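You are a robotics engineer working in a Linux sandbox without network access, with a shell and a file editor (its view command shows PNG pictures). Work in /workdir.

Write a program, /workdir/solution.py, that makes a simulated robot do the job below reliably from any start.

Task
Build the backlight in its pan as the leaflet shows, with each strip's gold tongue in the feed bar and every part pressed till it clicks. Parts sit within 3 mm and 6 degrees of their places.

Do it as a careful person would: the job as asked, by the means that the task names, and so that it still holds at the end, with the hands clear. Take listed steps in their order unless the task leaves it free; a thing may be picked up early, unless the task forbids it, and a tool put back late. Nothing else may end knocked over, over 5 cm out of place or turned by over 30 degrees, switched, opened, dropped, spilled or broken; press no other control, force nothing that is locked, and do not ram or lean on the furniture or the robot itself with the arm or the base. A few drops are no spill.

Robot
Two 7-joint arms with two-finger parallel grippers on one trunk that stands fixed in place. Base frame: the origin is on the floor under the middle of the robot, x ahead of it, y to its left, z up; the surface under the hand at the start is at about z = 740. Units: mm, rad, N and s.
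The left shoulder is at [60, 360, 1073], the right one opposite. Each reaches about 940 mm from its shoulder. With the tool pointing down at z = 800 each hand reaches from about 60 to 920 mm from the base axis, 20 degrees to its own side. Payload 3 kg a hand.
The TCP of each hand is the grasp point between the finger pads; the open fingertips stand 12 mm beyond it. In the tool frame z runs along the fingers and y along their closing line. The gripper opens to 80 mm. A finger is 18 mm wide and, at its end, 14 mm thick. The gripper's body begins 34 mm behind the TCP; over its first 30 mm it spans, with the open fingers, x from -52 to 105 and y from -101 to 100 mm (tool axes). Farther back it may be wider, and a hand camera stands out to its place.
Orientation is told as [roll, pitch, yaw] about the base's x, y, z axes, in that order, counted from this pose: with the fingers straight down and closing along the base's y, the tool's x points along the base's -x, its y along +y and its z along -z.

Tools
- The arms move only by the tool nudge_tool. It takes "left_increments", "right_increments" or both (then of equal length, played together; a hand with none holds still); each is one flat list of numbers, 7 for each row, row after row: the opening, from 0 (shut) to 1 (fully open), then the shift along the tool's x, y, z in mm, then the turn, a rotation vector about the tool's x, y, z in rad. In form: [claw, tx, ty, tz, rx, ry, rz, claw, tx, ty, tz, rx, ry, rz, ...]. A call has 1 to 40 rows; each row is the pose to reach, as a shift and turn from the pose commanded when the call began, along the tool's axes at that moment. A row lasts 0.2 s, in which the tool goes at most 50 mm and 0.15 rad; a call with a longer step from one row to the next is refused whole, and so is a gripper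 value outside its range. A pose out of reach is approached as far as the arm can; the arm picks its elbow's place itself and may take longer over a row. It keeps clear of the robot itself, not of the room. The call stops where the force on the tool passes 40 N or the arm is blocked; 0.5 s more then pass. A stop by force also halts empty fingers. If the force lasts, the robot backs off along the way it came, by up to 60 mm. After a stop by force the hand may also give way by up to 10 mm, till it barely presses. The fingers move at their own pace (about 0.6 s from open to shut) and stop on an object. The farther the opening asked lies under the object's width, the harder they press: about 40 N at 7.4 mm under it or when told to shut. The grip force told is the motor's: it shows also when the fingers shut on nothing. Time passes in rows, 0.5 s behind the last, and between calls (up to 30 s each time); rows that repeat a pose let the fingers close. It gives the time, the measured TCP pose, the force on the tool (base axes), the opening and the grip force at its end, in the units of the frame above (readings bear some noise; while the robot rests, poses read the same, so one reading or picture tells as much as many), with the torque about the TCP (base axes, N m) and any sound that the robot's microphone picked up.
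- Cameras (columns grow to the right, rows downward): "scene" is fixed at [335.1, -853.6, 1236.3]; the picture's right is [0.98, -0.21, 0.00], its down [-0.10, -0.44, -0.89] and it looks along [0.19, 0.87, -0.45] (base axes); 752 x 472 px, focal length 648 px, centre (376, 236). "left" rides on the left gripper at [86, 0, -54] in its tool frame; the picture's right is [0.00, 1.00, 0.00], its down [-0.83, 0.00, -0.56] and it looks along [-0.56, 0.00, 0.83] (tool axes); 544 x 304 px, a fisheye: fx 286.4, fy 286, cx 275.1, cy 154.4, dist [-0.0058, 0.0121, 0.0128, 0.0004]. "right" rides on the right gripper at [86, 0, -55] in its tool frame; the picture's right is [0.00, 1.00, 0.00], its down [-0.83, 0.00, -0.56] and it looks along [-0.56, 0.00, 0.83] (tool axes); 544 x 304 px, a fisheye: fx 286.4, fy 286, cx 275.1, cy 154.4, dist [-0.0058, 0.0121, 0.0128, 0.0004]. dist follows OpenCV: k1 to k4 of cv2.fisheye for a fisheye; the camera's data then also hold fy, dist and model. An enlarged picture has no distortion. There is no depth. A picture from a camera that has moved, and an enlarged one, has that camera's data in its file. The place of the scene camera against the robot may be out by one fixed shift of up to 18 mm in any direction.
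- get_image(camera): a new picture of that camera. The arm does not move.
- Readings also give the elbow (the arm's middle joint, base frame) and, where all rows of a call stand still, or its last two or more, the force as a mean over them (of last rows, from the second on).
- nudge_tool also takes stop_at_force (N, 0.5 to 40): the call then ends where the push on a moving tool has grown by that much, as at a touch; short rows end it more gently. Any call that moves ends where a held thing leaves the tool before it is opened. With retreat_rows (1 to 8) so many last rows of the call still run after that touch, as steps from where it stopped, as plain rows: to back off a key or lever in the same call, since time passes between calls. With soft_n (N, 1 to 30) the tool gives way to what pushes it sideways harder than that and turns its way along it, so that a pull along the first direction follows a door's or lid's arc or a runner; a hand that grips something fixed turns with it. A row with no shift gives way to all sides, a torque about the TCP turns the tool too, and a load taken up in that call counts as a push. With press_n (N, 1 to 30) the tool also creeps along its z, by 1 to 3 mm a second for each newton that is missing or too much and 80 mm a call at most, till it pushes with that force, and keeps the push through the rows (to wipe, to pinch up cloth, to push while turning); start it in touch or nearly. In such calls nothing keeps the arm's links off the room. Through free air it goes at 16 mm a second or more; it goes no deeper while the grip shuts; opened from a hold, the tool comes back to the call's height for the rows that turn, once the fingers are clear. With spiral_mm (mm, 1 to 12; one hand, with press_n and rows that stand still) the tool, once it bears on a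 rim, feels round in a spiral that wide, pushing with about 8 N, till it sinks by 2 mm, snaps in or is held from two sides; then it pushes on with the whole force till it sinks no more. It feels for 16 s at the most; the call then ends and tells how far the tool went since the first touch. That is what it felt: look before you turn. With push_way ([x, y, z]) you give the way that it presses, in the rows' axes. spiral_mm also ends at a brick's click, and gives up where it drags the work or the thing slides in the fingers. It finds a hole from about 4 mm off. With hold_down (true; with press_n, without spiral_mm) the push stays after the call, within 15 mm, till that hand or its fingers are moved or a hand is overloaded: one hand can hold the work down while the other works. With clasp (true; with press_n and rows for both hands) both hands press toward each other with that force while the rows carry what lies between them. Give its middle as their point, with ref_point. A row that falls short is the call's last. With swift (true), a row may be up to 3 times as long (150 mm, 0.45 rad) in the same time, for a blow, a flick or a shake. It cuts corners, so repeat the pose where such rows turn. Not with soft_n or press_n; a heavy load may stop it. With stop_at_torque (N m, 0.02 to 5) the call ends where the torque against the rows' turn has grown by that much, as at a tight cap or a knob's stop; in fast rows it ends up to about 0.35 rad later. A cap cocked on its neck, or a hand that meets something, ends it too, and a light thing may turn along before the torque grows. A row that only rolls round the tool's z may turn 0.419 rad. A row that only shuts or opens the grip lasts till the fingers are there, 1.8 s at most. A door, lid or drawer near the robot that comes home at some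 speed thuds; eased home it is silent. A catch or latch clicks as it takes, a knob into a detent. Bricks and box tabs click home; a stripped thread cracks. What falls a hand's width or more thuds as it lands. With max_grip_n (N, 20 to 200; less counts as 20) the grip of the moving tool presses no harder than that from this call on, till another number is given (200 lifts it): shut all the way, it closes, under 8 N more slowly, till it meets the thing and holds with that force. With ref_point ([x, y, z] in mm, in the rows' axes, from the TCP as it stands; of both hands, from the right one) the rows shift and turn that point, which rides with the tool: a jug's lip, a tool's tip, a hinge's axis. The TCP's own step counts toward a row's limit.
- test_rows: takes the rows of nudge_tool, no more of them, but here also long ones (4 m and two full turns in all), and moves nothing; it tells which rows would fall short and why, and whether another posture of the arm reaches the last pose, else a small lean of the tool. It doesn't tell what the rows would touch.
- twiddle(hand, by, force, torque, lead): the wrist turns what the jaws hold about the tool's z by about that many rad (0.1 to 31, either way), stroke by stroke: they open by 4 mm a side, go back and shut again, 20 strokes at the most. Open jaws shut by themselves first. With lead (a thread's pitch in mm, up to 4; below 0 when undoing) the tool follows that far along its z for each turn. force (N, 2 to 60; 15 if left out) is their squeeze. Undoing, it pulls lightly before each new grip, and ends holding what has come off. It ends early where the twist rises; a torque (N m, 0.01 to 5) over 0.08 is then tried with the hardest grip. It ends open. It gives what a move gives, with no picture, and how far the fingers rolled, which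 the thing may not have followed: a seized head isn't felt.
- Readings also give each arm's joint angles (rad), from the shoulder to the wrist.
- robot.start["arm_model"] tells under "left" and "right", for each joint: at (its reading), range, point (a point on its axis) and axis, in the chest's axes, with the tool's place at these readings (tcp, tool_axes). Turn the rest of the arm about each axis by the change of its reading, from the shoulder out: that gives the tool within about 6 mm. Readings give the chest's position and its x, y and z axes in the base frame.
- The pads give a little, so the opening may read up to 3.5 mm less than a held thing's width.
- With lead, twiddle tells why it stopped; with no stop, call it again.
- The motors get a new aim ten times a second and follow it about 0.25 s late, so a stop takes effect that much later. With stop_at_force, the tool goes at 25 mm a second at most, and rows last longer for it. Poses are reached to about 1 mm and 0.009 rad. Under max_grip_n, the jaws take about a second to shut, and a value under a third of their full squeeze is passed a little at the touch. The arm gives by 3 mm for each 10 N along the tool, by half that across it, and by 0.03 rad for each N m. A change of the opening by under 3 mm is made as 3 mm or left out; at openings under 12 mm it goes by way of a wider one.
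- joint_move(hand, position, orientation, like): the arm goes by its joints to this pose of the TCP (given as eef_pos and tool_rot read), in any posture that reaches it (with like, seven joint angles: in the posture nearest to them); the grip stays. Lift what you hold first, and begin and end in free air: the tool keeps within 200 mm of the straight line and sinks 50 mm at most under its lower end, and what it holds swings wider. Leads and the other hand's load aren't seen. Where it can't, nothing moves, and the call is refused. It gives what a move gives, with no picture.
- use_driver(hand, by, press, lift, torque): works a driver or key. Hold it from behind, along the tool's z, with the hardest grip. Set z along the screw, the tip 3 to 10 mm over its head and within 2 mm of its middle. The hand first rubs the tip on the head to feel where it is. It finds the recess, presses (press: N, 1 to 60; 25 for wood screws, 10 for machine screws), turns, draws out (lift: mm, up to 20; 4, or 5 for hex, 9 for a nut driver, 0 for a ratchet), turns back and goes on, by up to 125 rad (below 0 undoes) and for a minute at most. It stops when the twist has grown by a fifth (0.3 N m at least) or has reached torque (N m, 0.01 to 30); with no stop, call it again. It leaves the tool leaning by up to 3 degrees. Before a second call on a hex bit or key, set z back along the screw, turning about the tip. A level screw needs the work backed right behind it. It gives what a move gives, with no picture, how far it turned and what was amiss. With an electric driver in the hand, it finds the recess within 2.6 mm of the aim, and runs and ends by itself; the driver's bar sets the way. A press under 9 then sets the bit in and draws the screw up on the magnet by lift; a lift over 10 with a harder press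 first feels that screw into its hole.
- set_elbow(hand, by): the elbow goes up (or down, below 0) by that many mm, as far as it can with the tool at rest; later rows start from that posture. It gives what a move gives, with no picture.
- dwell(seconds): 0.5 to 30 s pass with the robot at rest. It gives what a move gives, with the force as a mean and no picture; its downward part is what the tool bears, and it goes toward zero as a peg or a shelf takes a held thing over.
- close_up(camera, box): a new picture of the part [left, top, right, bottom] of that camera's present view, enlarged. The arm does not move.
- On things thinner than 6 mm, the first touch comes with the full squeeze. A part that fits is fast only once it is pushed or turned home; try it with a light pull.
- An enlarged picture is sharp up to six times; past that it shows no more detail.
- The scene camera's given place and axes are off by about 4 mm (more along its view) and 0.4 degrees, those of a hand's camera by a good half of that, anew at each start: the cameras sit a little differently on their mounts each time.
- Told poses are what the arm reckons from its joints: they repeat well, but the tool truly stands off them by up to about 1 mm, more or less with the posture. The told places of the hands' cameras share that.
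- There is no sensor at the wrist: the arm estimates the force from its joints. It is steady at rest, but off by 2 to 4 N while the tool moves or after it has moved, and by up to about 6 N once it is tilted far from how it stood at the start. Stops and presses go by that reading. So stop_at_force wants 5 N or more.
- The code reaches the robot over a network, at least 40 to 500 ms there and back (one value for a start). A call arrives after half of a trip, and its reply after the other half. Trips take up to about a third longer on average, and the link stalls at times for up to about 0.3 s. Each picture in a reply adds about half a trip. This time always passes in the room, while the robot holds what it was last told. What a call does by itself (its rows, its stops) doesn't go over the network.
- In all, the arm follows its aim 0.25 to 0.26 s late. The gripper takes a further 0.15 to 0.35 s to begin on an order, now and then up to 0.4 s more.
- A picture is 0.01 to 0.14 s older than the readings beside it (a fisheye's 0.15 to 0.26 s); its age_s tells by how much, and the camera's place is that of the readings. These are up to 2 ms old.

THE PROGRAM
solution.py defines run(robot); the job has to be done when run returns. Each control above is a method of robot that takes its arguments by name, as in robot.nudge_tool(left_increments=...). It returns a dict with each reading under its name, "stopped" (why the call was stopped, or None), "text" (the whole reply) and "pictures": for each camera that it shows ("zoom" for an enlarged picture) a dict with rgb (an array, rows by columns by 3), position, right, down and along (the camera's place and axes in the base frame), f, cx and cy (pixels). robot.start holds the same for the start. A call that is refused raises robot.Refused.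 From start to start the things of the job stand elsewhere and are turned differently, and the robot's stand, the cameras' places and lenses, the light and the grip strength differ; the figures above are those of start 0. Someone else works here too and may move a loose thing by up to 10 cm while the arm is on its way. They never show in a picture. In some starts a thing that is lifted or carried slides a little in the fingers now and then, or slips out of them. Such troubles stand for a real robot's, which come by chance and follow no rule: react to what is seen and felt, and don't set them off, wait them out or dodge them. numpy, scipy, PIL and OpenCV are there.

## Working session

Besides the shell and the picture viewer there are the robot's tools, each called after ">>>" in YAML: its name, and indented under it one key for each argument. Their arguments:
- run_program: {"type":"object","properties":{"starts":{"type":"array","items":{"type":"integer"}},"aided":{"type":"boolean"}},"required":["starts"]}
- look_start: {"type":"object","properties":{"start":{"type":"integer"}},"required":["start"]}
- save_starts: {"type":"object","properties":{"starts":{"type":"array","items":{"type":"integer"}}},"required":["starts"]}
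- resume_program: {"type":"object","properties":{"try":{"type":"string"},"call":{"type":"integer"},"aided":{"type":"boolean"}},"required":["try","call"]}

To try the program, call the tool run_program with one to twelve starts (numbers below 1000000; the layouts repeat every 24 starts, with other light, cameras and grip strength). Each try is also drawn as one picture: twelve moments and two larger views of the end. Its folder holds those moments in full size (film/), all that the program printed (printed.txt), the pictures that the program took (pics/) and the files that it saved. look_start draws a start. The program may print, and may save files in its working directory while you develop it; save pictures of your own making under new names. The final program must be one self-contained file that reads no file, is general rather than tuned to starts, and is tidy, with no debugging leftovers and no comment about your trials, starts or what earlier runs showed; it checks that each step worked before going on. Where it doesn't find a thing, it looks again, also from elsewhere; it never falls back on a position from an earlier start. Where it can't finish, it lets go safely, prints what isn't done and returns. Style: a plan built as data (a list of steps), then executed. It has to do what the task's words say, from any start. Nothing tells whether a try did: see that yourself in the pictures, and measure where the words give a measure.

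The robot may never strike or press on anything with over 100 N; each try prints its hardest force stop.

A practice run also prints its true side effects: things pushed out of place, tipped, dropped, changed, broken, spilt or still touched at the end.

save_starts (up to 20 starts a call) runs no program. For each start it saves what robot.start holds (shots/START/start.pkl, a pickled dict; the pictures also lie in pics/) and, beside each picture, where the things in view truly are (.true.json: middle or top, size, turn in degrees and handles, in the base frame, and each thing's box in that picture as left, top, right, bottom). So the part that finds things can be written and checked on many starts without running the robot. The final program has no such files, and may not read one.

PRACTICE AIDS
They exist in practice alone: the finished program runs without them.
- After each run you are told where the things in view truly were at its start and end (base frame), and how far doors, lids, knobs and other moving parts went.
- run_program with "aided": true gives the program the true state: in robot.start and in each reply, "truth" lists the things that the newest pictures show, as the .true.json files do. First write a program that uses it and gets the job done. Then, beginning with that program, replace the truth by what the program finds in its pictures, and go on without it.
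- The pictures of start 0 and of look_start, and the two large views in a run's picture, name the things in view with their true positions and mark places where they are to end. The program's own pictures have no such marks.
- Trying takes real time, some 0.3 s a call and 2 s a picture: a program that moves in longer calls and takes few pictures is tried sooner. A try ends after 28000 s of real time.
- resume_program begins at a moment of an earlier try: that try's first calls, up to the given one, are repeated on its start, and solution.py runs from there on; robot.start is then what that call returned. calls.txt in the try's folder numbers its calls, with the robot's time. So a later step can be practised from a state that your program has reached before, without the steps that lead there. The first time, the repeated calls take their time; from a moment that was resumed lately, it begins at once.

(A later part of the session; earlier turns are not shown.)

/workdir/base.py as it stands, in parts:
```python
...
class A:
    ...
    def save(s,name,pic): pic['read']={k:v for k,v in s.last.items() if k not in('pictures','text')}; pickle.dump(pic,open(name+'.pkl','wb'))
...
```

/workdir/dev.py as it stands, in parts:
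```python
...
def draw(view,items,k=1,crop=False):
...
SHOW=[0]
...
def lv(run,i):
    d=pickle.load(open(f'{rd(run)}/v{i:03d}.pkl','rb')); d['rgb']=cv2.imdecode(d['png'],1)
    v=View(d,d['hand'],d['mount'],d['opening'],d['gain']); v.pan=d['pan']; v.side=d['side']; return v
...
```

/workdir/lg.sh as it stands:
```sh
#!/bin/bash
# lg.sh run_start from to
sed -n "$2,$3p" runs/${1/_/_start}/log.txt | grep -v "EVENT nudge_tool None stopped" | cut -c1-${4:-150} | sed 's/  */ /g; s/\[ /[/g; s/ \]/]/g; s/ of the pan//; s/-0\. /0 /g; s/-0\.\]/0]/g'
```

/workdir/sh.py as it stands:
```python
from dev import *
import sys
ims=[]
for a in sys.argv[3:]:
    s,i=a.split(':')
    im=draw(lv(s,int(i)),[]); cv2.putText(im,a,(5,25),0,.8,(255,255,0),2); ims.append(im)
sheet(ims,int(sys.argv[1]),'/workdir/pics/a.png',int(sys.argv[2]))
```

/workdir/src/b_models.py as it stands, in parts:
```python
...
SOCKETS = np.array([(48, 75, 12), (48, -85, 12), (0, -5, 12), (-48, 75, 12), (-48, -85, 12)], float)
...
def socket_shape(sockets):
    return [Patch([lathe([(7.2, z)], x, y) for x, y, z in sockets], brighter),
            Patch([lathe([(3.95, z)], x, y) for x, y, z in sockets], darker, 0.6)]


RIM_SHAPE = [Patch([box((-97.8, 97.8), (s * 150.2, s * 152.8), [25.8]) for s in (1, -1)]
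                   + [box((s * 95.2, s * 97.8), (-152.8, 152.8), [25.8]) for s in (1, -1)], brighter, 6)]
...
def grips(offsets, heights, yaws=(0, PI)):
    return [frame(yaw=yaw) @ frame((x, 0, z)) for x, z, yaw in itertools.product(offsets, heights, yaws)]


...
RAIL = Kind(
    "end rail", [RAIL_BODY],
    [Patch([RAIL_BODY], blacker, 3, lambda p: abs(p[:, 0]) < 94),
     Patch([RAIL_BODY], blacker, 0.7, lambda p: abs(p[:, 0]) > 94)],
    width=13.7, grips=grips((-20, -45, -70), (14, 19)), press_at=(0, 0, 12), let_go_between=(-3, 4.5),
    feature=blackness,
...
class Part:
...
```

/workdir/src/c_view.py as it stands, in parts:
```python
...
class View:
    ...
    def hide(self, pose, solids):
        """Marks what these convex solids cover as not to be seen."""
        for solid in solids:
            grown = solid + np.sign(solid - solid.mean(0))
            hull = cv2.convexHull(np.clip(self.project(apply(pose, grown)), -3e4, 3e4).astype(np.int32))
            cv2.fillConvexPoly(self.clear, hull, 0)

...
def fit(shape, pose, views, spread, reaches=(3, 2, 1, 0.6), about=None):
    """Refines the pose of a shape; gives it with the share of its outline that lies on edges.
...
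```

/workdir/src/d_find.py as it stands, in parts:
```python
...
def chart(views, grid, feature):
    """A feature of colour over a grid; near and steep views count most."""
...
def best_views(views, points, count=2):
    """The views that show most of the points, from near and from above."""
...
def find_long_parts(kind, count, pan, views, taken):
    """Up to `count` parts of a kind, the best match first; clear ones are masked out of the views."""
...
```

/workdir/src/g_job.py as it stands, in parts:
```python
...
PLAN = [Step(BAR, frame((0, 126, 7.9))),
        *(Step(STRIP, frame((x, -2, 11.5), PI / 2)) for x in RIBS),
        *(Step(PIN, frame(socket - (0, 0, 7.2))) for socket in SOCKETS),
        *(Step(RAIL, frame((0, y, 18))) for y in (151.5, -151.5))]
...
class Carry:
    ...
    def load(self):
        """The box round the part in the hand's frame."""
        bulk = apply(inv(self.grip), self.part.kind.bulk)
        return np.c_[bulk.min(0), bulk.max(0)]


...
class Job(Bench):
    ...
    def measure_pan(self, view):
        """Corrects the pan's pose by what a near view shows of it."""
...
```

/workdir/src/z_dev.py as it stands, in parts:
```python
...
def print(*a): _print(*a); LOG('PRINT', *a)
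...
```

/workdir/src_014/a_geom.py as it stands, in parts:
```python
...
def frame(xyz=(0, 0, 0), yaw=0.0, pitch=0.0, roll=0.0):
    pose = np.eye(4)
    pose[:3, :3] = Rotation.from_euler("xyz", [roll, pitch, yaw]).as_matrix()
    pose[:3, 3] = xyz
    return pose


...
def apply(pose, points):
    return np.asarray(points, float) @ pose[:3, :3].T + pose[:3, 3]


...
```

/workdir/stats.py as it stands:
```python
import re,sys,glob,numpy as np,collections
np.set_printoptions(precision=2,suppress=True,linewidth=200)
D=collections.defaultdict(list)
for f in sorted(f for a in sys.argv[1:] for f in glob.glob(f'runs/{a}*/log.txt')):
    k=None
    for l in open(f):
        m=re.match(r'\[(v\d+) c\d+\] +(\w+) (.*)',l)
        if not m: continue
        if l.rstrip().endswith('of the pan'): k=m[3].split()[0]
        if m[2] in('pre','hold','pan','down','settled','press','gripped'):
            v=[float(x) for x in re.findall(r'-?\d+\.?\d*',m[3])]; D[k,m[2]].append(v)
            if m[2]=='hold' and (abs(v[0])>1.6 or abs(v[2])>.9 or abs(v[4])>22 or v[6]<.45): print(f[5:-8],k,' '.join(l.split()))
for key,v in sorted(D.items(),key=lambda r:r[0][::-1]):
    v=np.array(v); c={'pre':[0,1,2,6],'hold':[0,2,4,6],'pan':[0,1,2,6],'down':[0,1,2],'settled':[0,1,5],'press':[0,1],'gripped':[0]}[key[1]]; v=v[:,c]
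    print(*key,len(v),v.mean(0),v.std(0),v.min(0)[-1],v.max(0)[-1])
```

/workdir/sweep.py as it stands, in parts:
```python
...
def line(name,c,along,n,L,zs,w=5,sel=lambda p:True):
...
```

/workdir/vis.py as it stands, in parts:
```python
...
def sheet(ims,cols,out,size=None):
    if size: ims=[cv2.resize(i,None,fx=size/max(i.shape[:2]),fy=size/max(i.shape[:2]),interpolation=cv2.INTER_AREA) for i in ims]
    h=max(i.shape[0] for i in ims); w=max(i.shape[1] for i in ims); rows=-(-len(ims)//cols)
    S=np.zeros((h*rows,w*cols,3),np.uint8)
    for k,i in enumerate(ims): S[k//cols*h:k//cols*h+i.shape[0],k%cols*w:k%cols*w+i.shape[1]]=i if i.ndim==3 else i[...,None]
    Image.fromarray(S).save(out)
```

View /workdir/runs/016_start72/film.png

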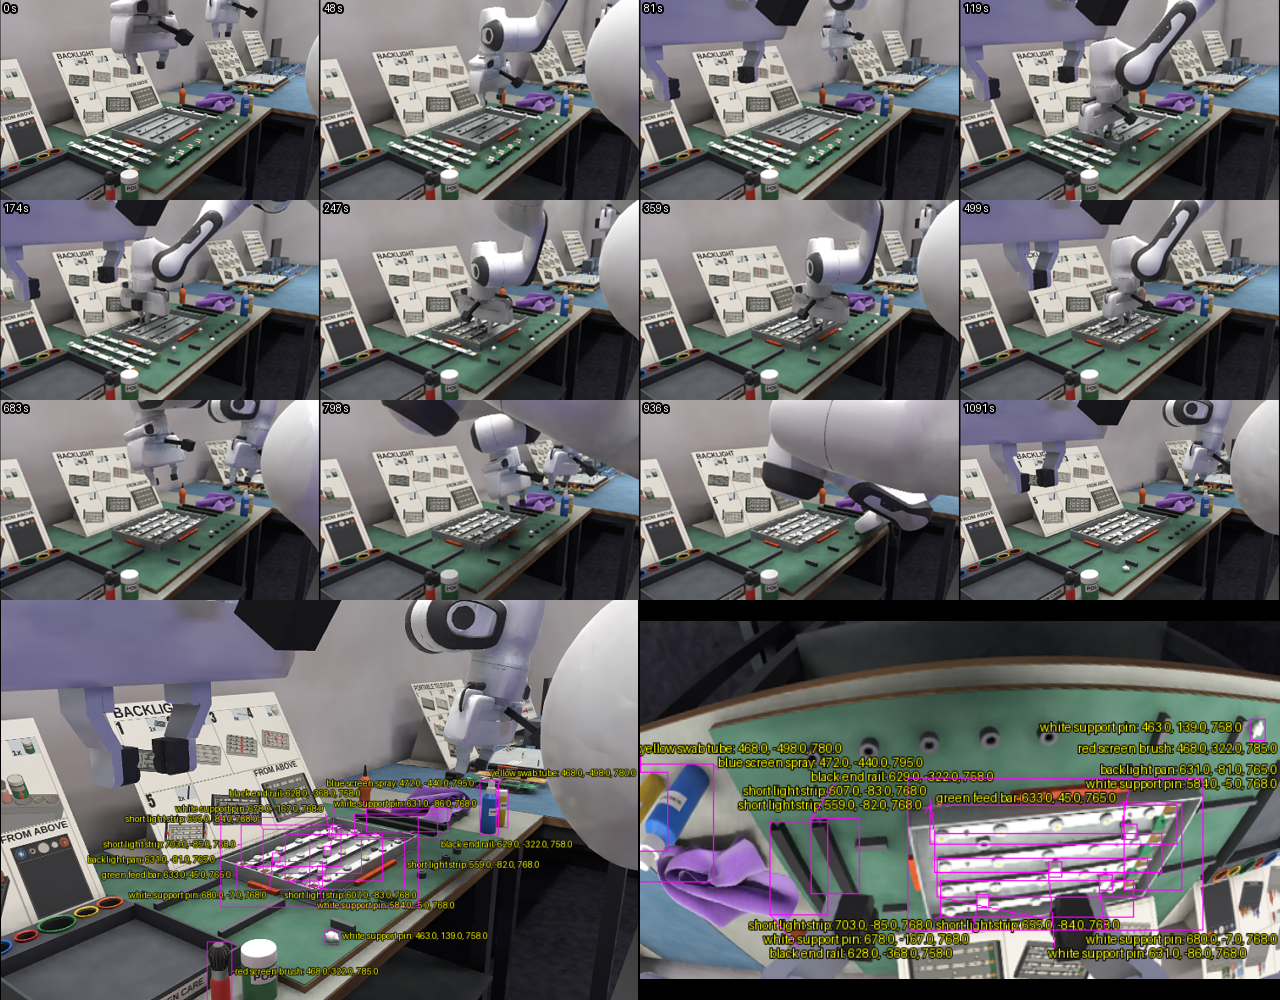

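```bash
cd /workdir && ./lg.sh 016_50 104 198 | grep -v "fall short" | grep -v -E "settled|pan \[" | cut -c1-130; python3 - <<'E'
import pickle,numpy as np
d=pickle.load(open('shots/0/start.pkl','rb'))
np.set_printoptions(precision=3,suppress=True)
for s in ('left','right'):
  for k,v in d['arm_model'][s].items(): print(s,k,np.array(v).round(3).tolist())
print([k for k in d])
E
```

```text
[v53 c270] option 18.33 left [-9.55 14.43] [-223.42 -134.54 3.36 3.11 0.75] [-170.42 -35.05 21.39 0. -0.42]
[v53 c272] option 28.73 left [-6.68 11.68] [-220.67 -134.62 0.5 3.11 0] [-175.02 230. 13.18 0. 0]
[v53 c274] option 28.74 left [-6.68 11.68] [-220.67 -134.62 0.5 -0.03 0.] [-175.02 230. 13.18 -3.14 0.]
[v53 c277] option 28.8 right [-6.68 11.68] [-220.67 -134.62 0.5 -0.03 0.] [-145. -265.02 13.18 -1.57 0.]
[v54 c280] pre [0.07 0.25 -0.63 0. 0. 0.] 0.99
[v54 c284] gripped 11.8 [0. -0.07 0 0. 0. 0]
[v56 c294] pin [-145.2 -276.63 6.94] [0.01 1. -0.03] 0.83
[v56 c294] option 7.93 right [-9.55 12.85] [-145.04 -263.51 16.12 1.56 0.6] [-173.28 -77.58 18.34 -0.52 -0.75]
[v57 c297] pre [0.06 -0.74 -0.66 0. 0. 0.] 0.72
[v57 c300] gripped 11.8 [0.36 -0.01 0. 0 0. 0]
[v58 c304] hold [0.99 -0.07 -1.34 -3.17 -30.21 0] 1.0
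[v58 c309] down [2.75 0.07 4.96 -3.13 -6.31 -3.89] 7
[v59 c311] hold [0.6 0.01 -0.46 -3.41 -1.56 0.] 0.98
[v59 c314] down [4.54 0.11 3.85 4.8 -5.89 -2.36] 7
[v60 c316] hold [0.26 0.03 -0.14 -3.01 1.8 0.] 0.98
[v60 c319] down [3.64 -0.11 5.51 -0.86 3.9 -3.19] 7
[v61 c321] hold [0.12 0.02 -0.07 -2.2 0.33 0] 0.98
[v61 c326] down [3.44 0.35 4.76 -0.4 5.23 -2.46] 7
[v62 c328] hold [0.08 0.01 -0.07 -1.01 1.68 0] 0.98
[v62 c333] down [3.42 -0.16 4.84 1.89 2.95 1.35] 7
[v63 c335] hold [0. 0.02 -0.01 -0.78 -1.47 0.] 1.0
[v63 c337] down [4.28 -0.04 4.51 1.1 1.48 1.35] 7
[v63 c338] PRINT support pin at (-48, -85): the support pin does not go into its seat
[v73 c365] survey rail(0,-242,0) rail(-1,141,19) pin(-145,-265,0) 3
[v73 c365] support pin at (-48, -85)
[v75 c370] pin [-144.93 -278.33 6.32] [0.01 1. -0.02] 0.87
[v75 c370] option 15.73 right [-9.51 14.13] [-144.71 -263.97 15.48 1.56 0.75] [-170.49 -35.34 21.1 0. -0.45]
[v76 c373] pre [0.03 -0.54 -0.3 0. 0 0.] 0.8
[v76 c376] gripped 11.8 [0 -0.1 0. 0 0. 0.]
[v77 c379] hold [1.02 -0.04 -2.02 -4.45 -92.04 0.27] 0.93
[v77 c382] down [1.85 -0.17 1.46 0.65 0.27 -5.02] 7
[v79 c388] pin [-159.14 -35.31 17.65] [0.64 0 -0.77] 0.91
[v79 c388] option 31.62 right [-4.67 5.99] [-151.73 -35.38 16.01 -0.01 0.6] [-165.71 275. 11.17 0. -0.28]
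[v80 c391] pre [0.17 0.59 -0.03 0 0 0.] 0.93
[v80 c396] gripped 11.8 [-0.05 -0.48 0.09 0 0. 0.]
[v82 c406] pin [-172.46 274.08 5.3] [1. -0.01 -0.02] 0.84
[v82 c406] option 7.84 right [-9.52 14.19] [-158.08 273.92 14.53 -0.01 0.75] [-170.48 -35.34 21.15 0. -0.44]
[v83 c409] pre [0.02 0.55 0.12 0 0. 0] 0.8
[v83 c413] gripped 11.8 [-0.07 -0.51 0.07 0 0. 0.]
[v84 c416] hold [0.84 -0.08 -0.26 1.65 73.62 0.1] 0.84
[v84 c418] down [1.15 0.51 2.61 0.02 -2.15 0.89] 7
[v86 c424] pin [-166.26 -35.46 2.67] [-0.01 0.03 1.] 0.94
[v86 c424] option 0.55 right [0. 19.] [-166.26 -35.46 21.67 0. 0] [-48. -85. 23.8 0. 0]
[v87 c427] pre [-0.37 0.38 -0.1 0. 0. 0.] 0.8
[v87 c430] gripped 14.8 [-0.1 -0.48 0.1 -0.01 0 2.]
[v88 c433] hold [0.83 -0.08 -1.44 -1.14 -18.26 0] 0.94
[v88 c438] down [0.8 0.28 0.87 -3.19 -1.27 2.34] 7
[v88 c443] press 24 -0.55 8
[v88 c444] end rail at (0, 152)
[v88 c444] option 5.08 right [-45. 19.] [-45.21 141.46 39.78 0.01 0.05] [-45. 151.5 37. 0. 0]
[v89 c447] pre [-0.23 0.87 1. 0.7 -3.54 -12.59] 0.62
[v89 c450] gripped 0.0 [0 0. 0. 0 0. 0.]
[v89 c450] PRINT end rail at (0, 152): the end rail is not rightly in the fingers
[v99 c472] survey rail(-0,-242,0) rail(-1,141,19) 4
[v99 c472] end rail at (0, 152)
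[v99 c472] option 4.77 left [45. 14.] [44.7 142.31 30.89 -3.13 -0.05] [-45. 151.5 32. 0. 0]
[v100 c476] pre [-4.04 1.5 -0.08 0.5 -0.17 -9.25] 0.46
[v100 c481] gripped 3.0 [-0.4 -7.36 -0.89 -14.15 -5.1 -2.83]
[v100 c481] PRINT end rail at (0, 152): the end rail is not rightly in the fingers
[v110 c507] survey rail(78,-279,0) rail(-0,-242,0) 4
[v110 c507] end rail at (0, 152)
[v110 c507] option 1.29 right [-20. 14.] [-20.17 -242.23 14. 0. 0] [-20. 151.5 32. 0. 0]
[v111 c510] pre [1.87 -0.27 -1.1 -0.16 6.58 -1.68] 0.91
[v111 c513] gripped 13.3 [0.1 -0.74 -0.1 0 0 0.]
[v112 c516] hold [-1.34 0.1 0.29 -0.49 8.24 2.93] 0.9
[v112 c521] down [-0.06 -1.2 -0.26 -2.66 2.81 2.36] 8
[v112 c526] press 24 -0.67 9
[v112 c527] end rail at (0, -152)
[v112 c527] option 0.82 right [-20. 14.] [58.1 -280.63 14. 0.08 0] [-20. -151.5 32. 0. 0]
[v113 c531] pre [0.5 -0.58 -0.71 0.2 3.83 -3.35] 0.94
[v113 c534] gripped 12.9 [0. 0.62 0. 0. -1. 0.]
[v114 c537] hold [-0.39 -0.21 -0.7 0.41 -11.2 1.62] 0.8
[v114 c539] down [0.12 -0.33 0.27 -3.37 -5.38 0.56] 9
[v114 c544] press 24 -0.4 10
[v114 c546] PRINT Every part has clicked home.
left at [0.089, -0.054, 0.129, 2.246, 0.009, 0.949, 0.213]
left range [[-2.862, 2.862], [-1.728, 1.728], [-2.862, 2.862], [0.105, 3.037], [-2.862, 2.862], [-0.576, 3.124], [-3.648, 2.077]]
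left point [[60.0, 360.0, 0.0], [60.0, 360.0, 0.0], [43.1, 361.5, 315.5], [123.5, 343.7, 319.9], [475.3, 266.8, 163.3], [475.3, 266.8, 163.3], [561.4, 248.2, 56.3]]
left axis [[0.0, 0.0, -1.0], [0.089, 0.996, 0.0], [0.054, -0.005, -0.999], [0.216, 0.976, 0.007], [-0.794, 0.172, 0.583], [0.211, 0.977, 0.0], [-0.0, 0.0, 1.0]]Traceback (most recent call last):
  File "<stdin>", line 5, in <module>
numpy._core._exceptions._UFuncOutputCastingError: Cannot cast ufunc 'multiply' output from dtype('float64') to dtype('bool') with casting rule 'same_kind'
```

```bash
cd /workdir && for r in 013 014 015 016; do python3 stats.py $r 2>/dev/null | grep "_start" | grep -v " pin " | cut -c1-110; done | head -30; echo; ./lg.sh 016_45 119 131; echo; ./lg.sh 016_35 66 96 | grep -v -E "settled|pan \["; echo; ./lg.sh 016_28 70 99 | grep -v -E "settled|pan \["; grep -m1 survey runs/016_start28/log.txt
```

```text
014_start10 bar [v17 c43] hold [ 0.6 0.01 -2.23 0.33 -2.51 5.57] 0.77
014_start2 bar [v17 c43] hold [ 0.46 -0.05 -1.9 -0.68 -4.63 1.17] 0.7
014_start9 strip [v26 c84] hold [ 0.35 -0.04 -1.5 0.46 24.5 2.41] 0.98
016_start29 rail [v77 c374] hold [ 3. 0.08 -0.64 -0.11 0.93 0.21] 0.78
016_start29 rail [v78 c379] hold [-2.84 -0.02 0.75 -0.52 11.61 -0.25] 0.9
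016_start29 rail [v80 c398] hold [ 4.29 -0.11 -0.79 0.06 12.43 -0.26] 0.75
016_start29 rail [v81 c402] hold [-4.03 -0.03 0.91 0.26 11.98 0.28] 0.87
016_start33 rail [v53 c300] hold [ 0.15 -0.2 -0.62 0.67 27.23 0.29] 0.75
016_start34 strip [v27 c112] hold [ 0.1 0.02 -0.38 0.24 56.38 -0.26] 0.84
016_start37 strip [v25 c94] hold [-0.03 0.36 1.12 -0.39 0.22 -4.58] 0.9
016_start41 strip [v29 c136] hold [ 0.15 -0. -1.45 -0.39 -6.16 -0.02] 0.97
016_start41 rail [v53 c300] hold [ 3.28 -0.16 0.16 0.24 -3.61 -0.64] 0.78
016_start41 rail [v54 c307] hold [-3.12 -0. 0.06 0.56 41.38 0.4 ] 0.86
016_start45 rail [v53 c288] hold [ 0.88 0.2 -1.13 0.03 -10.18 -2.52] 0.8
016_start45 rail [v66 c339] hold [-0.83 -0.02 -0.33 -0.1 23.82 5.07] 0.81

[v51 c278] option 1.46 left [-20. 14.] [-18.47 -242.54 14. 0 0] [-20. 151.5 32. 0. 0]
[v52 c281] pre [1.63 0.23 0.32 -0.08 3.3 -0.91] 0.95
[v52 c285] gripped 13.3 [0 0.48 0.2 0 0 0.]
[v53 c288] hold [0.88 0.2 -1.13 0.03 -10.18 -2.52] 0.8
[v53 c288] pan [-0.14 0.7 0.37 0. 0. 0.54] 0.55
[v53 c292] settled [-0.07 -0.21 0.08 -5.09 -1.88 2.41]
[v53 c293] down [0.19 -0.01 4.38 -7.08 8.12 1.45] 5
[v53 c298] press 24 5.06 5
[v53 c300] press 30 4.76 5
[v53 c302] press 35 4.66 5
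[v53 c303] PRINT end rail at (0, 152): the end rail did not click home
[v63 c324] survey rail(2,-289,0) rail(-2,152,22) 5
[v63 c324] end rail at (0, 152)

[v37 c183] down [0.92 0.44 3.02 1.79 -1.52 0.65] 3
[v37 c188] press 24 -0.82 4
[v37 c189] support pin at (0, -5)
[v39 c193] pin [-168.89 -283.77 -0.74] [0 0 1.] 1.0
[v39 c193] option 2.84 right [0. 19.] [-168.89 -283.77 18.26 1.05 0] [0. -5. 23.8 0. 0]
[v40 c196] pre [0.07 0.65 -0.05 0. 0. 0.] 1.0
[v40 c199] gripped 11.8 [-0.14 0.47 0 0. -2. 0.01]
[v41 c202] hold [1.14 -0.09 -0.25 1.74 -9.43 0] 0.98
[v41 c207] down [1.38 -0.13 0.69 3.73 2.57 0.86] 4
[v41 c212] press 24 -0.83 5
[v41 c213] support pin at (-48, 75)
[v43 c217] pin [-188.06 -62.26 -0.17] [-0.01 -0.01 1.] 0.99
[v43 c217] option 0.39 right [0. 19.] [-188.06 -62.26 18.83 0. 0] [-48. 75. 23.8 0. 0]
[v44 c220] pre [-0.14 -0.17 -0.16 0. 0. 0.] 0.94
[v44 c223] gripped 12.0 [-0.2 -0.11 0.1 0 0 0.]
[v45 c226] hold [1.43 -0.06 -0.43 -1.44 -12.58 0.] 0.94
[v45 c231] down [1.18 0.08 1.21 -3.41 -4.58 -3.32] 5
[v45 c236] press 24 -0.58 6
[v45 c237] support pin at (-48, -85)
[v47 c241] pin [-195.32 -212.69 21.68] [0.18 0.02 -0.98] 0.6
[v47 c241] option 36.54 right [0.26 6.19] [-194.47 -212.61 15.54 0.09 0.4] [-180.51 230. 6.24 0. -0.99]
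[v48 c244] pre [0.47 -1.73 -0.09 0. 0 0.] 0.21
[v48 c244] PRINT support pin at (-48, -85): the support pin is no longer where it was seen
[v58 c266] survey rail(2,-242,0) rail(2,-288,0) pin(-146,-259,-7) 5
[v58 c266] support pin at (-48, -85)
[v60 c271] pin [-155.6 -250.84 6.95] [0.76 -0.64 -0.03] 0.72

[v37 c197] support pin at (0, -5)
[v41 c205] pin [-116.19 -267.97 -0.57] [0 0 1.] 1.0
[v41 c205] option 0.63 right [0. 19.] [-116.19 -267.97 18.43 0.26 0] [0. -5. 23.8 0. 0]
[v42 c208] pre [-0.07 0.06 -0.12 0. 0. 0.] 0.96
[v42 c211] gripped 11.8 [0.13 -0.2 -0.8 0 0. 0.]
[v43 c214] hold [1.24 0 -0.05 4.52 -10.19 0.] 0.88
[v43 c216] down [1.1 -0.23 2.59 -0.54 -1.18 3.51] 2
[v43 c221] press 24 -0.48 3
[v43 c222] support pin at (-48, 75)
[v45 c226] pin [-163.18 -142.92 -0.72] [0 0 1.] 1.0
[v45 c226] option 0.95 right [0. 19.] [-163.18 -142.92 18.28 1.83 0] [-48. 75. 23.8 0. 0]
[v46 c229] pre [0.22 0.12 -0.08 0. 0. 0.] 1.0
[v46 c233] gripped 11.8 [0 0.36 0. 0. 0. 0]
[v47 c236] hold [0.7 -0.22 -0.5 -5.32 -10.77 0] 0.81
[v47 c238] down [0.61 -0.12 0.89 4.71 -5.78 -3.63] 3
[v47 c243] press 24 -0.33 4
[v47 c244] support pin at (-48, -85)
[v49 c249] pin [90.27 331.95 8.05] [0.63 -0.05 -0.78] 0.42
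[v53 c258] pin [-18.55 -334.42 3.48] [0.38 0.55 -0.74] 0.22
[v55 c262] pin [-28.49 -324.35 4.66] [0.73 0.29 -0.62] 0.24
[v59 c271] pin [92.85 148.07 0.47] [-0.01 -0.01 1.] 0.38
[v63 c281] PRINT support pin at (-48, -85): no support pin is to be seen
[v73 c302] survey rail(2,-287,0) rail(2,-241,0) pin(-120,8,0) 5
[v73 c302] support pin at (-48, -85)
[v75 c306] pin [-119.99 -4.51 6.86] [-0.02 1. -0.04] 0.88
[v75 c307] option 30.66 left [-6.51 11.44] [-120.19 7.17 12.9 0.02 0.] [-175.26 230. 13.01 -1.57 0.]
[v19 c42] survey trip(4,-194,12) trip(4,194,12) trip(4,240,12) trip(4,286,12)  bar(-166,130,12) rail(2,-241,0) rail(2,-287,0)  pin(-120,-106,0)  pin(-123,154,0)  pin(-124,-68,0)  pin(-117,-268,0)  pin(-163,-144,0) 5
```

```bash
cd /workdir && export OMP_NUM_THREADS=1 OPENBLAS_NUM_THREADS=1 && ./lg.sh 016_28 3 70 | grep -E "option|pin \[|gripped|met" | cut -c1-120; grep -m1 survey runs/016_start35/log.txt | cut -c 100-; ./lg.sh 016_35 3 70 | grep -E "option|pin \[|met" | cut -c1-120 | tail -4; python3 - <<'E'
from PIL import Image
import glob
fs=sorted(glob.glob('/workdir/runs/016_start28/film/*.png'))
print([f.split('/')[-1] for f in fs], Image.open(fs[0]).size)
ims=[Image.open(f) for f in fs[2:8]]
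w,h=ims[0].size
S=Image.new('RGB',(w*3,h*2))
for i,im in enumerate(ims): S.paste(im,(i%3*w,i//3*h))
S.thumbnail((1700,1000)); S.save('/workdir/pics/a.png')
E
```

```text
[v19 c43] option 3.41 left [0. 7.2] [-166.09 130.04 19.5 -1.57 0] [0. 126. 15.1 0. 0]
[v20 c49] gripped 17.0 [0.3 0.41 -0.3 0 0 2.]
[v21 c62] option 4.61 left [0. 5.2] [4.19 286.12 17.66 0. 0] [72. -2. 16.7 -1.57 0]
[v22 c69] gripped 14.8 [0. -0.64 -0.1 0. 0. 0.]
[v23 c83] option 2.37 left [27. 5.2] [31.15 240.15 17.37 -3.14 0.] [24. 25. 16.7 -1.57 0]
[v24 c90] gripped 14.8 [0.1 -0.81 -0.1 0 0 0]
[v25 c104] option 2.46 left [27. 5.2] [-22.82 194.13 17.39 0. 0] [-24. 25. 16.7 -1.57 0]
[v26 c111] gripped 14.8 [-0.1 -0.45 -0.1 1.97 -0.03 -9.]
[v27 c126] option 4.64 right [0. 5.2] [3.82 -193.61 17.43 0. 0.] [-72. -2. 16.7 1.57 0]
[v28 c132] gripped 14.8 [0. 0.11 0. 0. 0. 0]
[v31 c151] pin [-120.11 -105.71 -0.59] [-0.02 -0.02 1.] 0.99
[v31 c152] option 0.79 left [0. 19.] [-120.11 -105.71 18.41 0. 0] [48. 75. 23.8 0. 0]
[v32 c158] gripped 11.8 [-0.1 -0.5 0.1 0 0. 0.]
[v35 c178] pin [-122.81 152.7 -0.7] [-0.02 0.02 1.] 1.0
[v35 c179] option 0.89 right [0. 19.] [-122.81 152.7 18.3 0. 0] [48. -85. 23.8 0. 0]
[v36 c186] gripped 11.8 [0.1 -0.39 -0.1 0 0 0.]
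l(2,-242,0) rail(2,-288,0)  pin(-134,55,0)  pin(-126,-17,0)  pin(-168,-284,0)  pin(-186,-64,0)  pin(-191,-214,-7) 5
[v31 c150] option 2.31 right [0. 19.] [-134.83 55.26 18.83 -0.26 0] [48. 75. 23.8 0. 0]
[v35 c171] pin [-126.91 -17.56 -0.35] [-0.01 -0.01 1.] 0.99
[v35 c171] option 0.38 right [0. 19.] [-126.91 -17.56 18.65 0. 0] [48. -85. 23.8 0. 0]
[v39 c193] pin [-168.89 -283.77 -0.74] [0 0 1.] 1.0
['00_0s.png', '01_29s.png', '02_58s.png', '03_109s.png', '04_141s.png', '05_176s.png', '06_219s.png', '07_283s.png', '08_359s.png', '09_475s.png', '10_589s.png', '11_720s.png'] (640, 400)
```

View /workdir/pics/a.png

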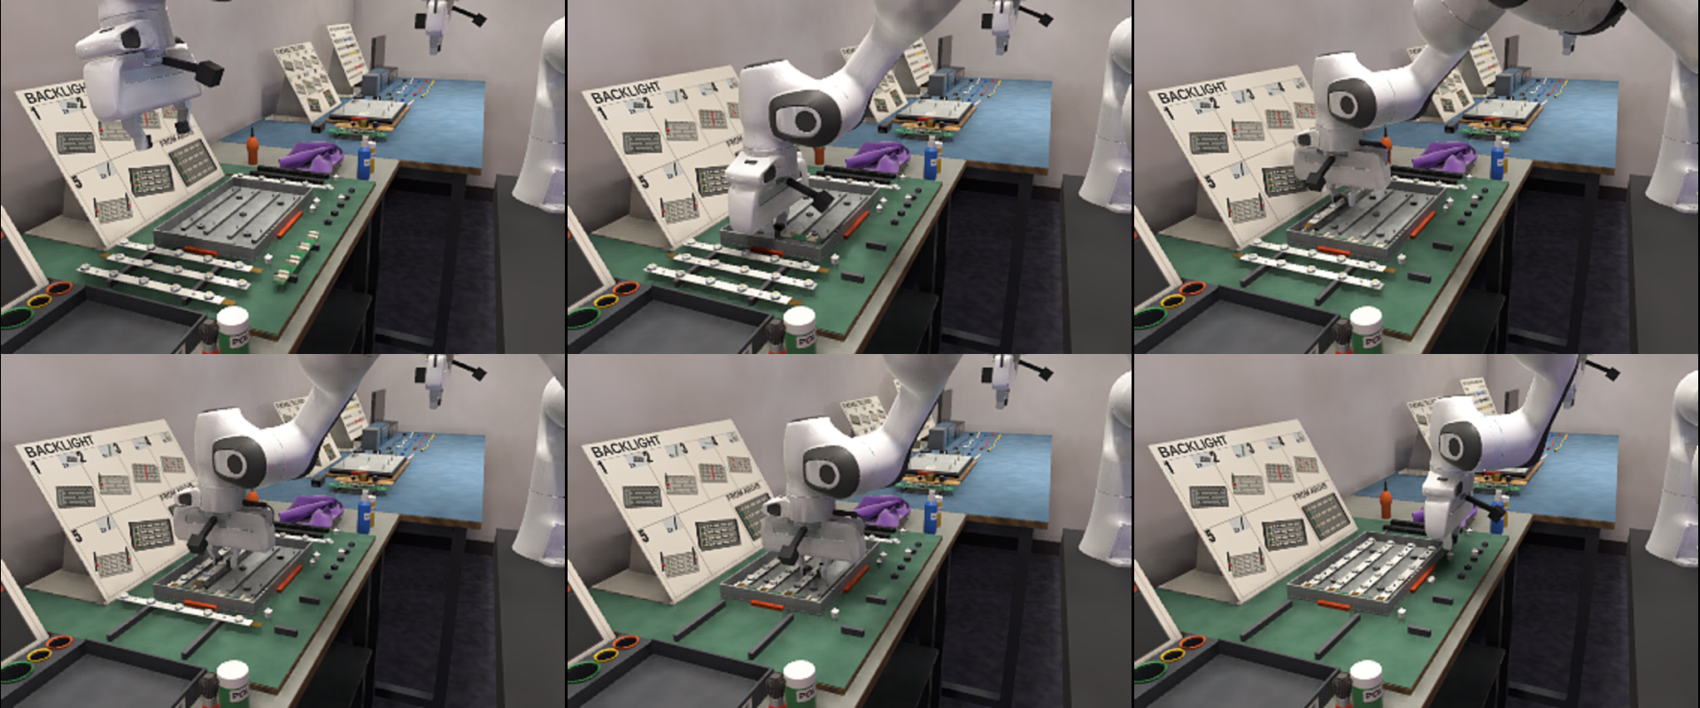

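```bash
cd /workdir && export OMP_NUM_THREADS=1 OPENBLAS_NUM_THREADS=1 && python3 sh.py 4 400 016_28:30 016_28:31 016_28:32 016_28:38 016_35:46 016_35:47 016_35:48 016_35:59; python3 - <<'E'
import json
for s in (11,4):
  d=json.load(open(f'/workdir/shots/{s}/pics/000_scene.true.json'))
  L=d if isinstance(d,list) else d.get('things',d)
  for t in L:
    if 'pin' in str(t)[:80]: print(s,t)
E
```

```text
11 {'name': 'white support pin', 'centre': [497.0, -153.0, 763.0], 'size': [13.0, 13.0, 22.0], 'yaw': -30.0, 'tilt': 0, 'foot_top_z': [752.0, 773.0], 'box': [450, 295, 459, 309]}
11 {'name': 'white support pin', 'centre': [550.0, -35.0, 763.0], 'size': [13.0, 13.0, 22.0], 'yaw': -6.0, 'tilt': 0, 'foot_top_z': [752.0, 773.0], 'box': [393, 321, 403, 337]}
11 {'name': 'white support pin', 'centre': [491.0, -303.0, 763.0], 'size': [13.0, 13.0, 22.0], 'yaw': -159.0, 'tilt': 0, 'foot_top_z': [752.0, 773.0], 'box': [472, 265, 480, 277]}
11 {'name': 'white support pin', 'centre': [558.0, -108.0, 763.0], 'size': [13.0, 13.0, 22.0], 'yaw': 172.0, 'tilt': 0, 'foot_top_z': [752.0, 773.0], 'box': [403, 301, 412, 315]}
11 {'name': 'white support pin', 'centre': [516.0, -374.0, 763.0], 'size': [13.0, 13.0, 22.0], 'yaw': -138.0, 'tilt': 0, 'foot_top_z': [752.0, 773.0], 'box': [465, 252, 473, 263]}
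4 {'name': 'white support pin', 'centre': [512.0, 163.0, 763.0], 'size': [13.0, 13.0, 22.0], 'yaw': 22.0, 'tilt': 0, 'foot_top_z': [752.0, 773.0], 'box': [322, 344, 332, 360]}
4 {'name': 'white support pin', 'centre': [511.0, -58.0, 763.0], 'size': [13.0, 13.0, 22.0], 'yaw': 63.0, 'tilt': 0, 'foot_top_z': [752.0, 773.0], 'box': [403, 271, 411, 284]}
4 {'name': 'white support pin', 'centre': [519.0, -258.0, 763.0], 'size': [13.0, 13.0, 22.0], 'yaw': -65.0, 'tilt': 0, 'foot_top_z': [752.0, 773.0], 'box': [450, 223, 458, 235]}
4 {'name': 'white support pin', 'centre': [515.0, -96.0, 763.0], 'size': [13.0, 13.0, 22.0], 'yaw': 37.0, 'tilt': 0, 'foot_top_z': [752.0, 773.0], 'box': [411, 261, 420, 273]}
4 {'name': 'white support pin', 'centre': [472.0, -133.0, 763.0], 'size': [13.0, 13.0, 22.0], 'yaw': 84.0, 'tilt': 0, 'foot_top_z': [752.0, 773.0], 'box': [446, 257, 455, 268]}
```

View /workdir/pics/a.png

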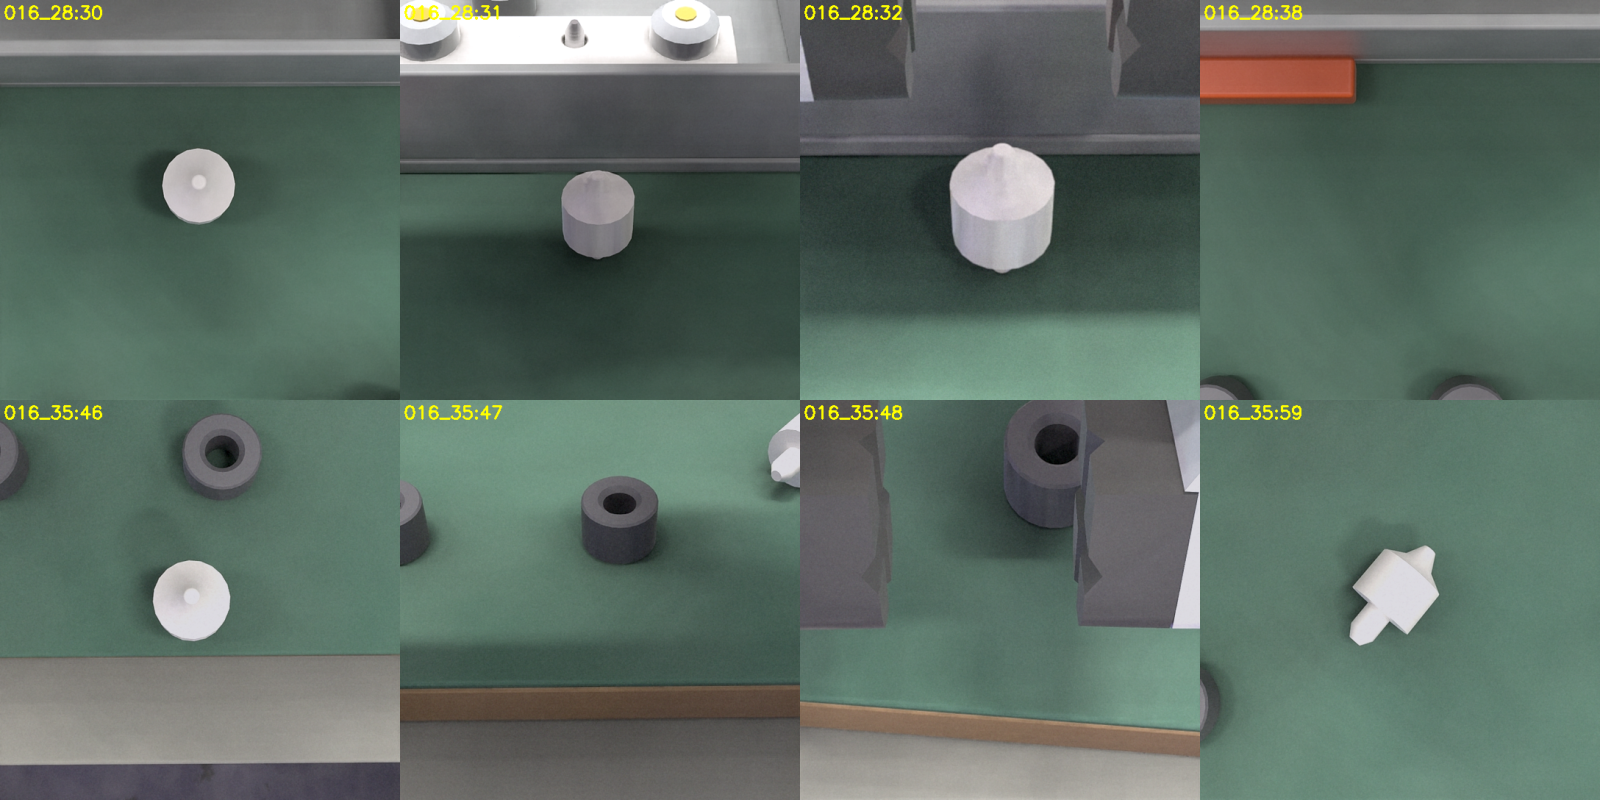

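```bash
cd /workdir && export OMP_NUM_THREADS=1 OPENBLAS_NUM_THREADS=1 && cat > q.py <<'E'
from dev import *
ims=[]
for s,i in ((29,76),(29,77),(29,78),(29,80),(45,53),(41,53)):
    im=draw(lv(f'016_{s}',i),[]); cv2.putText(im,f'{s}:{i}',(5,25),0,.8,(255,255,0),2); ims.append(im)
for s,i,sg in ((29,3,1),(35,12,-1)):
    v=lv(f'016_{s}',i)
    z,x=np.mgrid[12:-18:-30/540,-15:15:30/540]
    g=apply(v.hand_pose,np.dstack([x,np.full(x.shape,sg*v.opening/2),z]))
    im=np.clip(255*(v.chart(g)[0]/200)**.6,0,255).astype(np.uint8).copy()
    for t in (-9,0,9): cv2.line(im,(int((t+15)*18),0),(int((t+15)*18),540),(255,255,0),1)
    for t in (0,-12.2): cv2.line(im,(0,int((12-t)*18)),(540,int((12-t)*18)),(255,255,0),1)
    ims.append(im)
sheet(ims,4,'/workdir/pics/a.png',450)
E
python3 q.py; for s in 34 35 28; do grep -B1 -A9 -E "option.* 0\.(6|75) ?\] " runs/016_start$s/log.txt | grep -E "option|down|pin \[|hold" | cut -c1-140 | sed 's/  */ /g' | head -14; echo; done
```

```text
[v119 c444] pin [-170.72 274.41 4.76] [ 0.99 -0.01 0.11] 0.72
[v119 c444] option 6.23 left [-8.8 14.99] [-156.74 274.22 15.09 -0.01 0.75] [-169.22 -35.07 21.65 0. -0.31]
[v121 c456] hold [ 1.86 0.01 -0.47 -5.18 66.31 -0. ] 0.93
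[v121 c458] down [ 1.41 -0.41 1.52 -6.26 4.17 -0.25] 3
[v123 c464] pin [-165.36 -35.26 2.14] [-0. 0. 1.] 1.0
[v123 c464] option 0.62 left [ 0. 19.] [-165.36 -35.26 21.14 -0.26 -0. ] [-48. 75. 23.8 0. -0. ]
[v127 c485] pin [-186. 229.96 5.76] [ 1. -0.01 -0.02] 0.9
[v127 c485] option 7.67 left [-9.52 14.19] [-171.62 229.84 14.98 -0.01 0.75] [-170.2 -35.07 21.19 0. -0.44]
[v129 c494] hold [ 0.41 -0.01 -0.65 -0.04 -1.97 0. ] 0.9
[v129 c497] down [ 0.3 -0.13 1.91 -1.54 -2.8 2.75] 4
[v131 c503] pin [-165.65 -35.52 2.95] [-0.01 0.02 1. ] 1.0
[v131 c503] option 0.57 left [ 0. 19.] [-165.65 -35.52 21.95 0. -0. ] [-48. -85. 23.8 0. -0. ]

[v63 c288] pin [-173.59 277.98 6.83] [ 1. 0.01 -0.03] 0.97
[v63 c288] option 7.57 left [-9.49 14.03] [-159.26 278.04 15.87 0.01 0.75] [-174.05 -34.81 17.6 0. -0.75]
[v65 c298] hold [ 3.78 0.01 -3.55 -0.12 -24.71 -0. ] 0.82
[v65 c301] down [ 4.65 -0.34 4.75 1.93 5.06 0.49] 3
[v66 c303] hold [ -0.73 -0.06 0.23 1.77 -20.7 -0. ] 0.9
[v66 c308] down [ 4.64 0.27 5.64 -2.85 3.33 -4.94] 3
[v67 c310] hold [ -1.55 0. -0.78 1.13 -113.69 -0.07] 0.8
[v82 c361] pin [-174.91 278.25 6.81] [ 1. 0.01 -0.02] 0.87
[v82 c361] option 15.3 left [-9.52 14.19] [-160.53 278.32 16.04 0.01 0.75] [-170.2 -35.04 21.13 0. -0.44]
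[v84 c371] hold [ 0.97 0.01 -0.07 -2.55 131.17 -0.15] 0.87
[v84 c376] down [ 2.44 0.25 3.78 -0.38 2.12 -5.42] 3
[v86 c383] pin [-164.94 -34.4 1.95] [-0.01 -0.01 1. ] 0.99
[v86 c383] option 0.62 right [ 0. 19.] [-164.94 -34.4 20.95 0.52 -0. ] [-48. -85. 23.8 0. -0. ]

[v78 c323] pin [-187.18 229.11 6.05] [ 1. 0.06 -0.01] 0.78
[v78 c323] option 7.44 left [-9.62 13.1 ] [-174.02 229.93 15.54 0.06 0.6 ] [-174.51 -34.5 16.73 0. -0.88]
[v80 c332] hold [ 0.91 -0.02 -0.64 -0.25 1.72 0. ] 0.88
[v80 c335] down [ 3.15 -0.16 2.9 -6.96 -9.09 0.14] 5
[v82 c341] pin [-165.45 -35.42 2.43] [-0.01 0. 1. ] 0.99
[v82 c341] option 0.73 left [ 0. 19.] [-165.45 -35.42 21.43 -1.05 -0. ] [-48. -85. 23.8 0. -0. ]
```

View /workdir/pics/a.png

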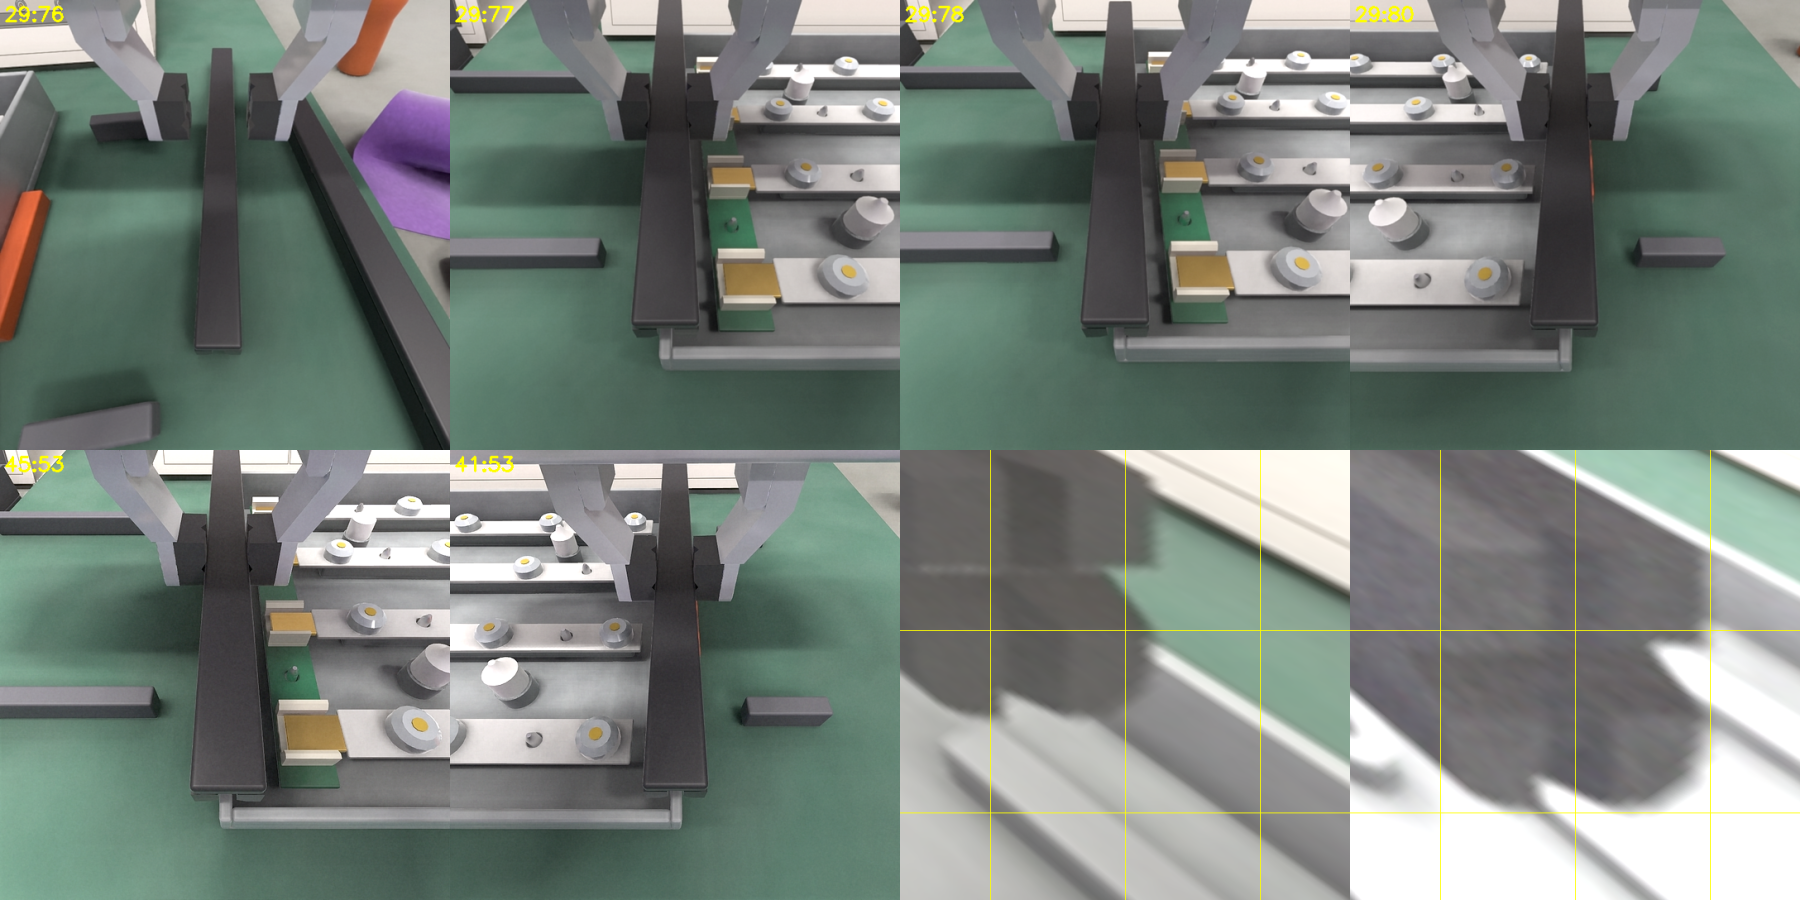

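```bash
cd /workdir && export OMP_NUM_THREADS=1 OPENBLAS_NUM_THREADS=1 && cp -r src src_016 && grep -A7 "end rail at" runs/016_start*/log.txt | grep " pan \[" | sed 's/runs.016_start//; s/log.txt-//; s/  */ /g' | awk '{printf "%s; ", $0} END {print ""}'; cat > q.py <<'E'
from dev import *
SHOW[0]=5
vs=[lv('016_50',i) for i in range(64,74)]
pan=vs[0].pan
seated=[Part(s.kind,pan@s.seat) for s in PLAN[:9]]
for v in vs:
  for p in seated: v.hide(p.pose,p.kind.solids)
r=find_long_parts(RAIL,2,pan,vs,seated)
vs=[lv('016_50',i) for i in range(64,74)]
ims=[]
for pose in [p.pose for p in r][1:]+[pan@frame((78,-279,0),0.08)]:
  for v in best_views(vs,apply(pose,RAIL.bulk),2): ims.append(draw(v,[(pose,RAIL.shape)],2))
for s,i in ((45,53),(29,77),(29,80),(41,53)):
  v=lv(f'016_{s}',i); J=Job.__new__(Job); J.pan=v.pan; J.seated=[Part(s.kind,v.pan@s.seat) for s in PLAN[:10]]
  pose,sh=fit(RAIL.shape,v.hand_pose@inv(RAIL.grips[0]),[v],(1,.3,1,.005,.02,.01)); v.hide(pose,RAIL.solids)
  p=J.measure_pan(v); ims.append(draw(v,[(p,socket_shape(SOCKETS)+RIM_SHAPE)],2))
sheet(ims,4,'/workdir/pics/a.png',450)
E
python3 q.py
```

```text
28/[v86 c371] pan [-0.67 0.68 -0.01 0. 0. 0.14] 1.0; 28/[v88 c390] pan [-0.58 0.59 -0.4 0. 0. 1.13] 0.74; 29/[v77 c374] pan [ 0.1 0.95 -0.43 0. 0. -1.36] 0.8; 29/[v80 c398] pan [-0.38 0.4 0.19 0. 0. -0.65] 0.63; 33/[v51 c282] pan [-0.85 0.09 -0.02 0. 0. 0.06] 0.56; 33/[v53 c300] pan [-0.45 -0.88 -0.01 0. 0. 0. ] 1.0; 34/[v135 c532] pan [-0.65 0.55 0.83 0. 0. 2.47] 0.79; 34/[v137 c551] pan [-0.77 0.43 0.07 0. 0. -0.79] 0.89; 35/[v90 c411] pan [-0.91 0.76 -0.24 0. 0. -0.64] 0.88; 35/[v92 c433] pan [-0.51 -0.52 -0.44 0. 0. 1.16] 0.5; 41/[v51 c276] pan [-1.46 -0.15 -0.57 0. 0. -2.68] 0.76; 41/[v53 c300] pan [-2.03 0.5 0. 0. 0. 0.03] 0.91; 45/[v53 c288] pan [-0.14 0.7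 0.37 0. 0. 0.54] 0.55; 45/[v65 c333] pan [-0.45 -0.28 -0.17 0. 0. -1.26] 0.71; 45/[v68 c357] pan [-0.8 0.26 -0.04 0. 0. -0.66] 0.79; 50/[v112 c516] pan [-1.54 -0. -0.02 0. 0. -0.3 ] 0.48; 50/[v114 c537] pan [-1.56 -0.94 0.01 0. 0. 0.25] 0.39; 
end rail [0 -242 0] [0 0 0] 0.86 | [77 -278 0] [4 0 0] 0.81 | [-1 141 19] [1 3 -2] 0.81 | [77 -278 0] [4 0 0] 0.81 | [-9 307 43] [0 -1 -2] 0.58
  pan [-0.16 -0.    0.38  0.    0.    0.85] 0.58
  pan [ 0.11 -0.   -0.45  0.    0.   -1.24] 0.76
  pan [-0.38  0.43  0.19  0.    0.   -0.64] 0.62
  pan [-1.83  0.3  -0.    0.    0.   -1.79] 0.53
```

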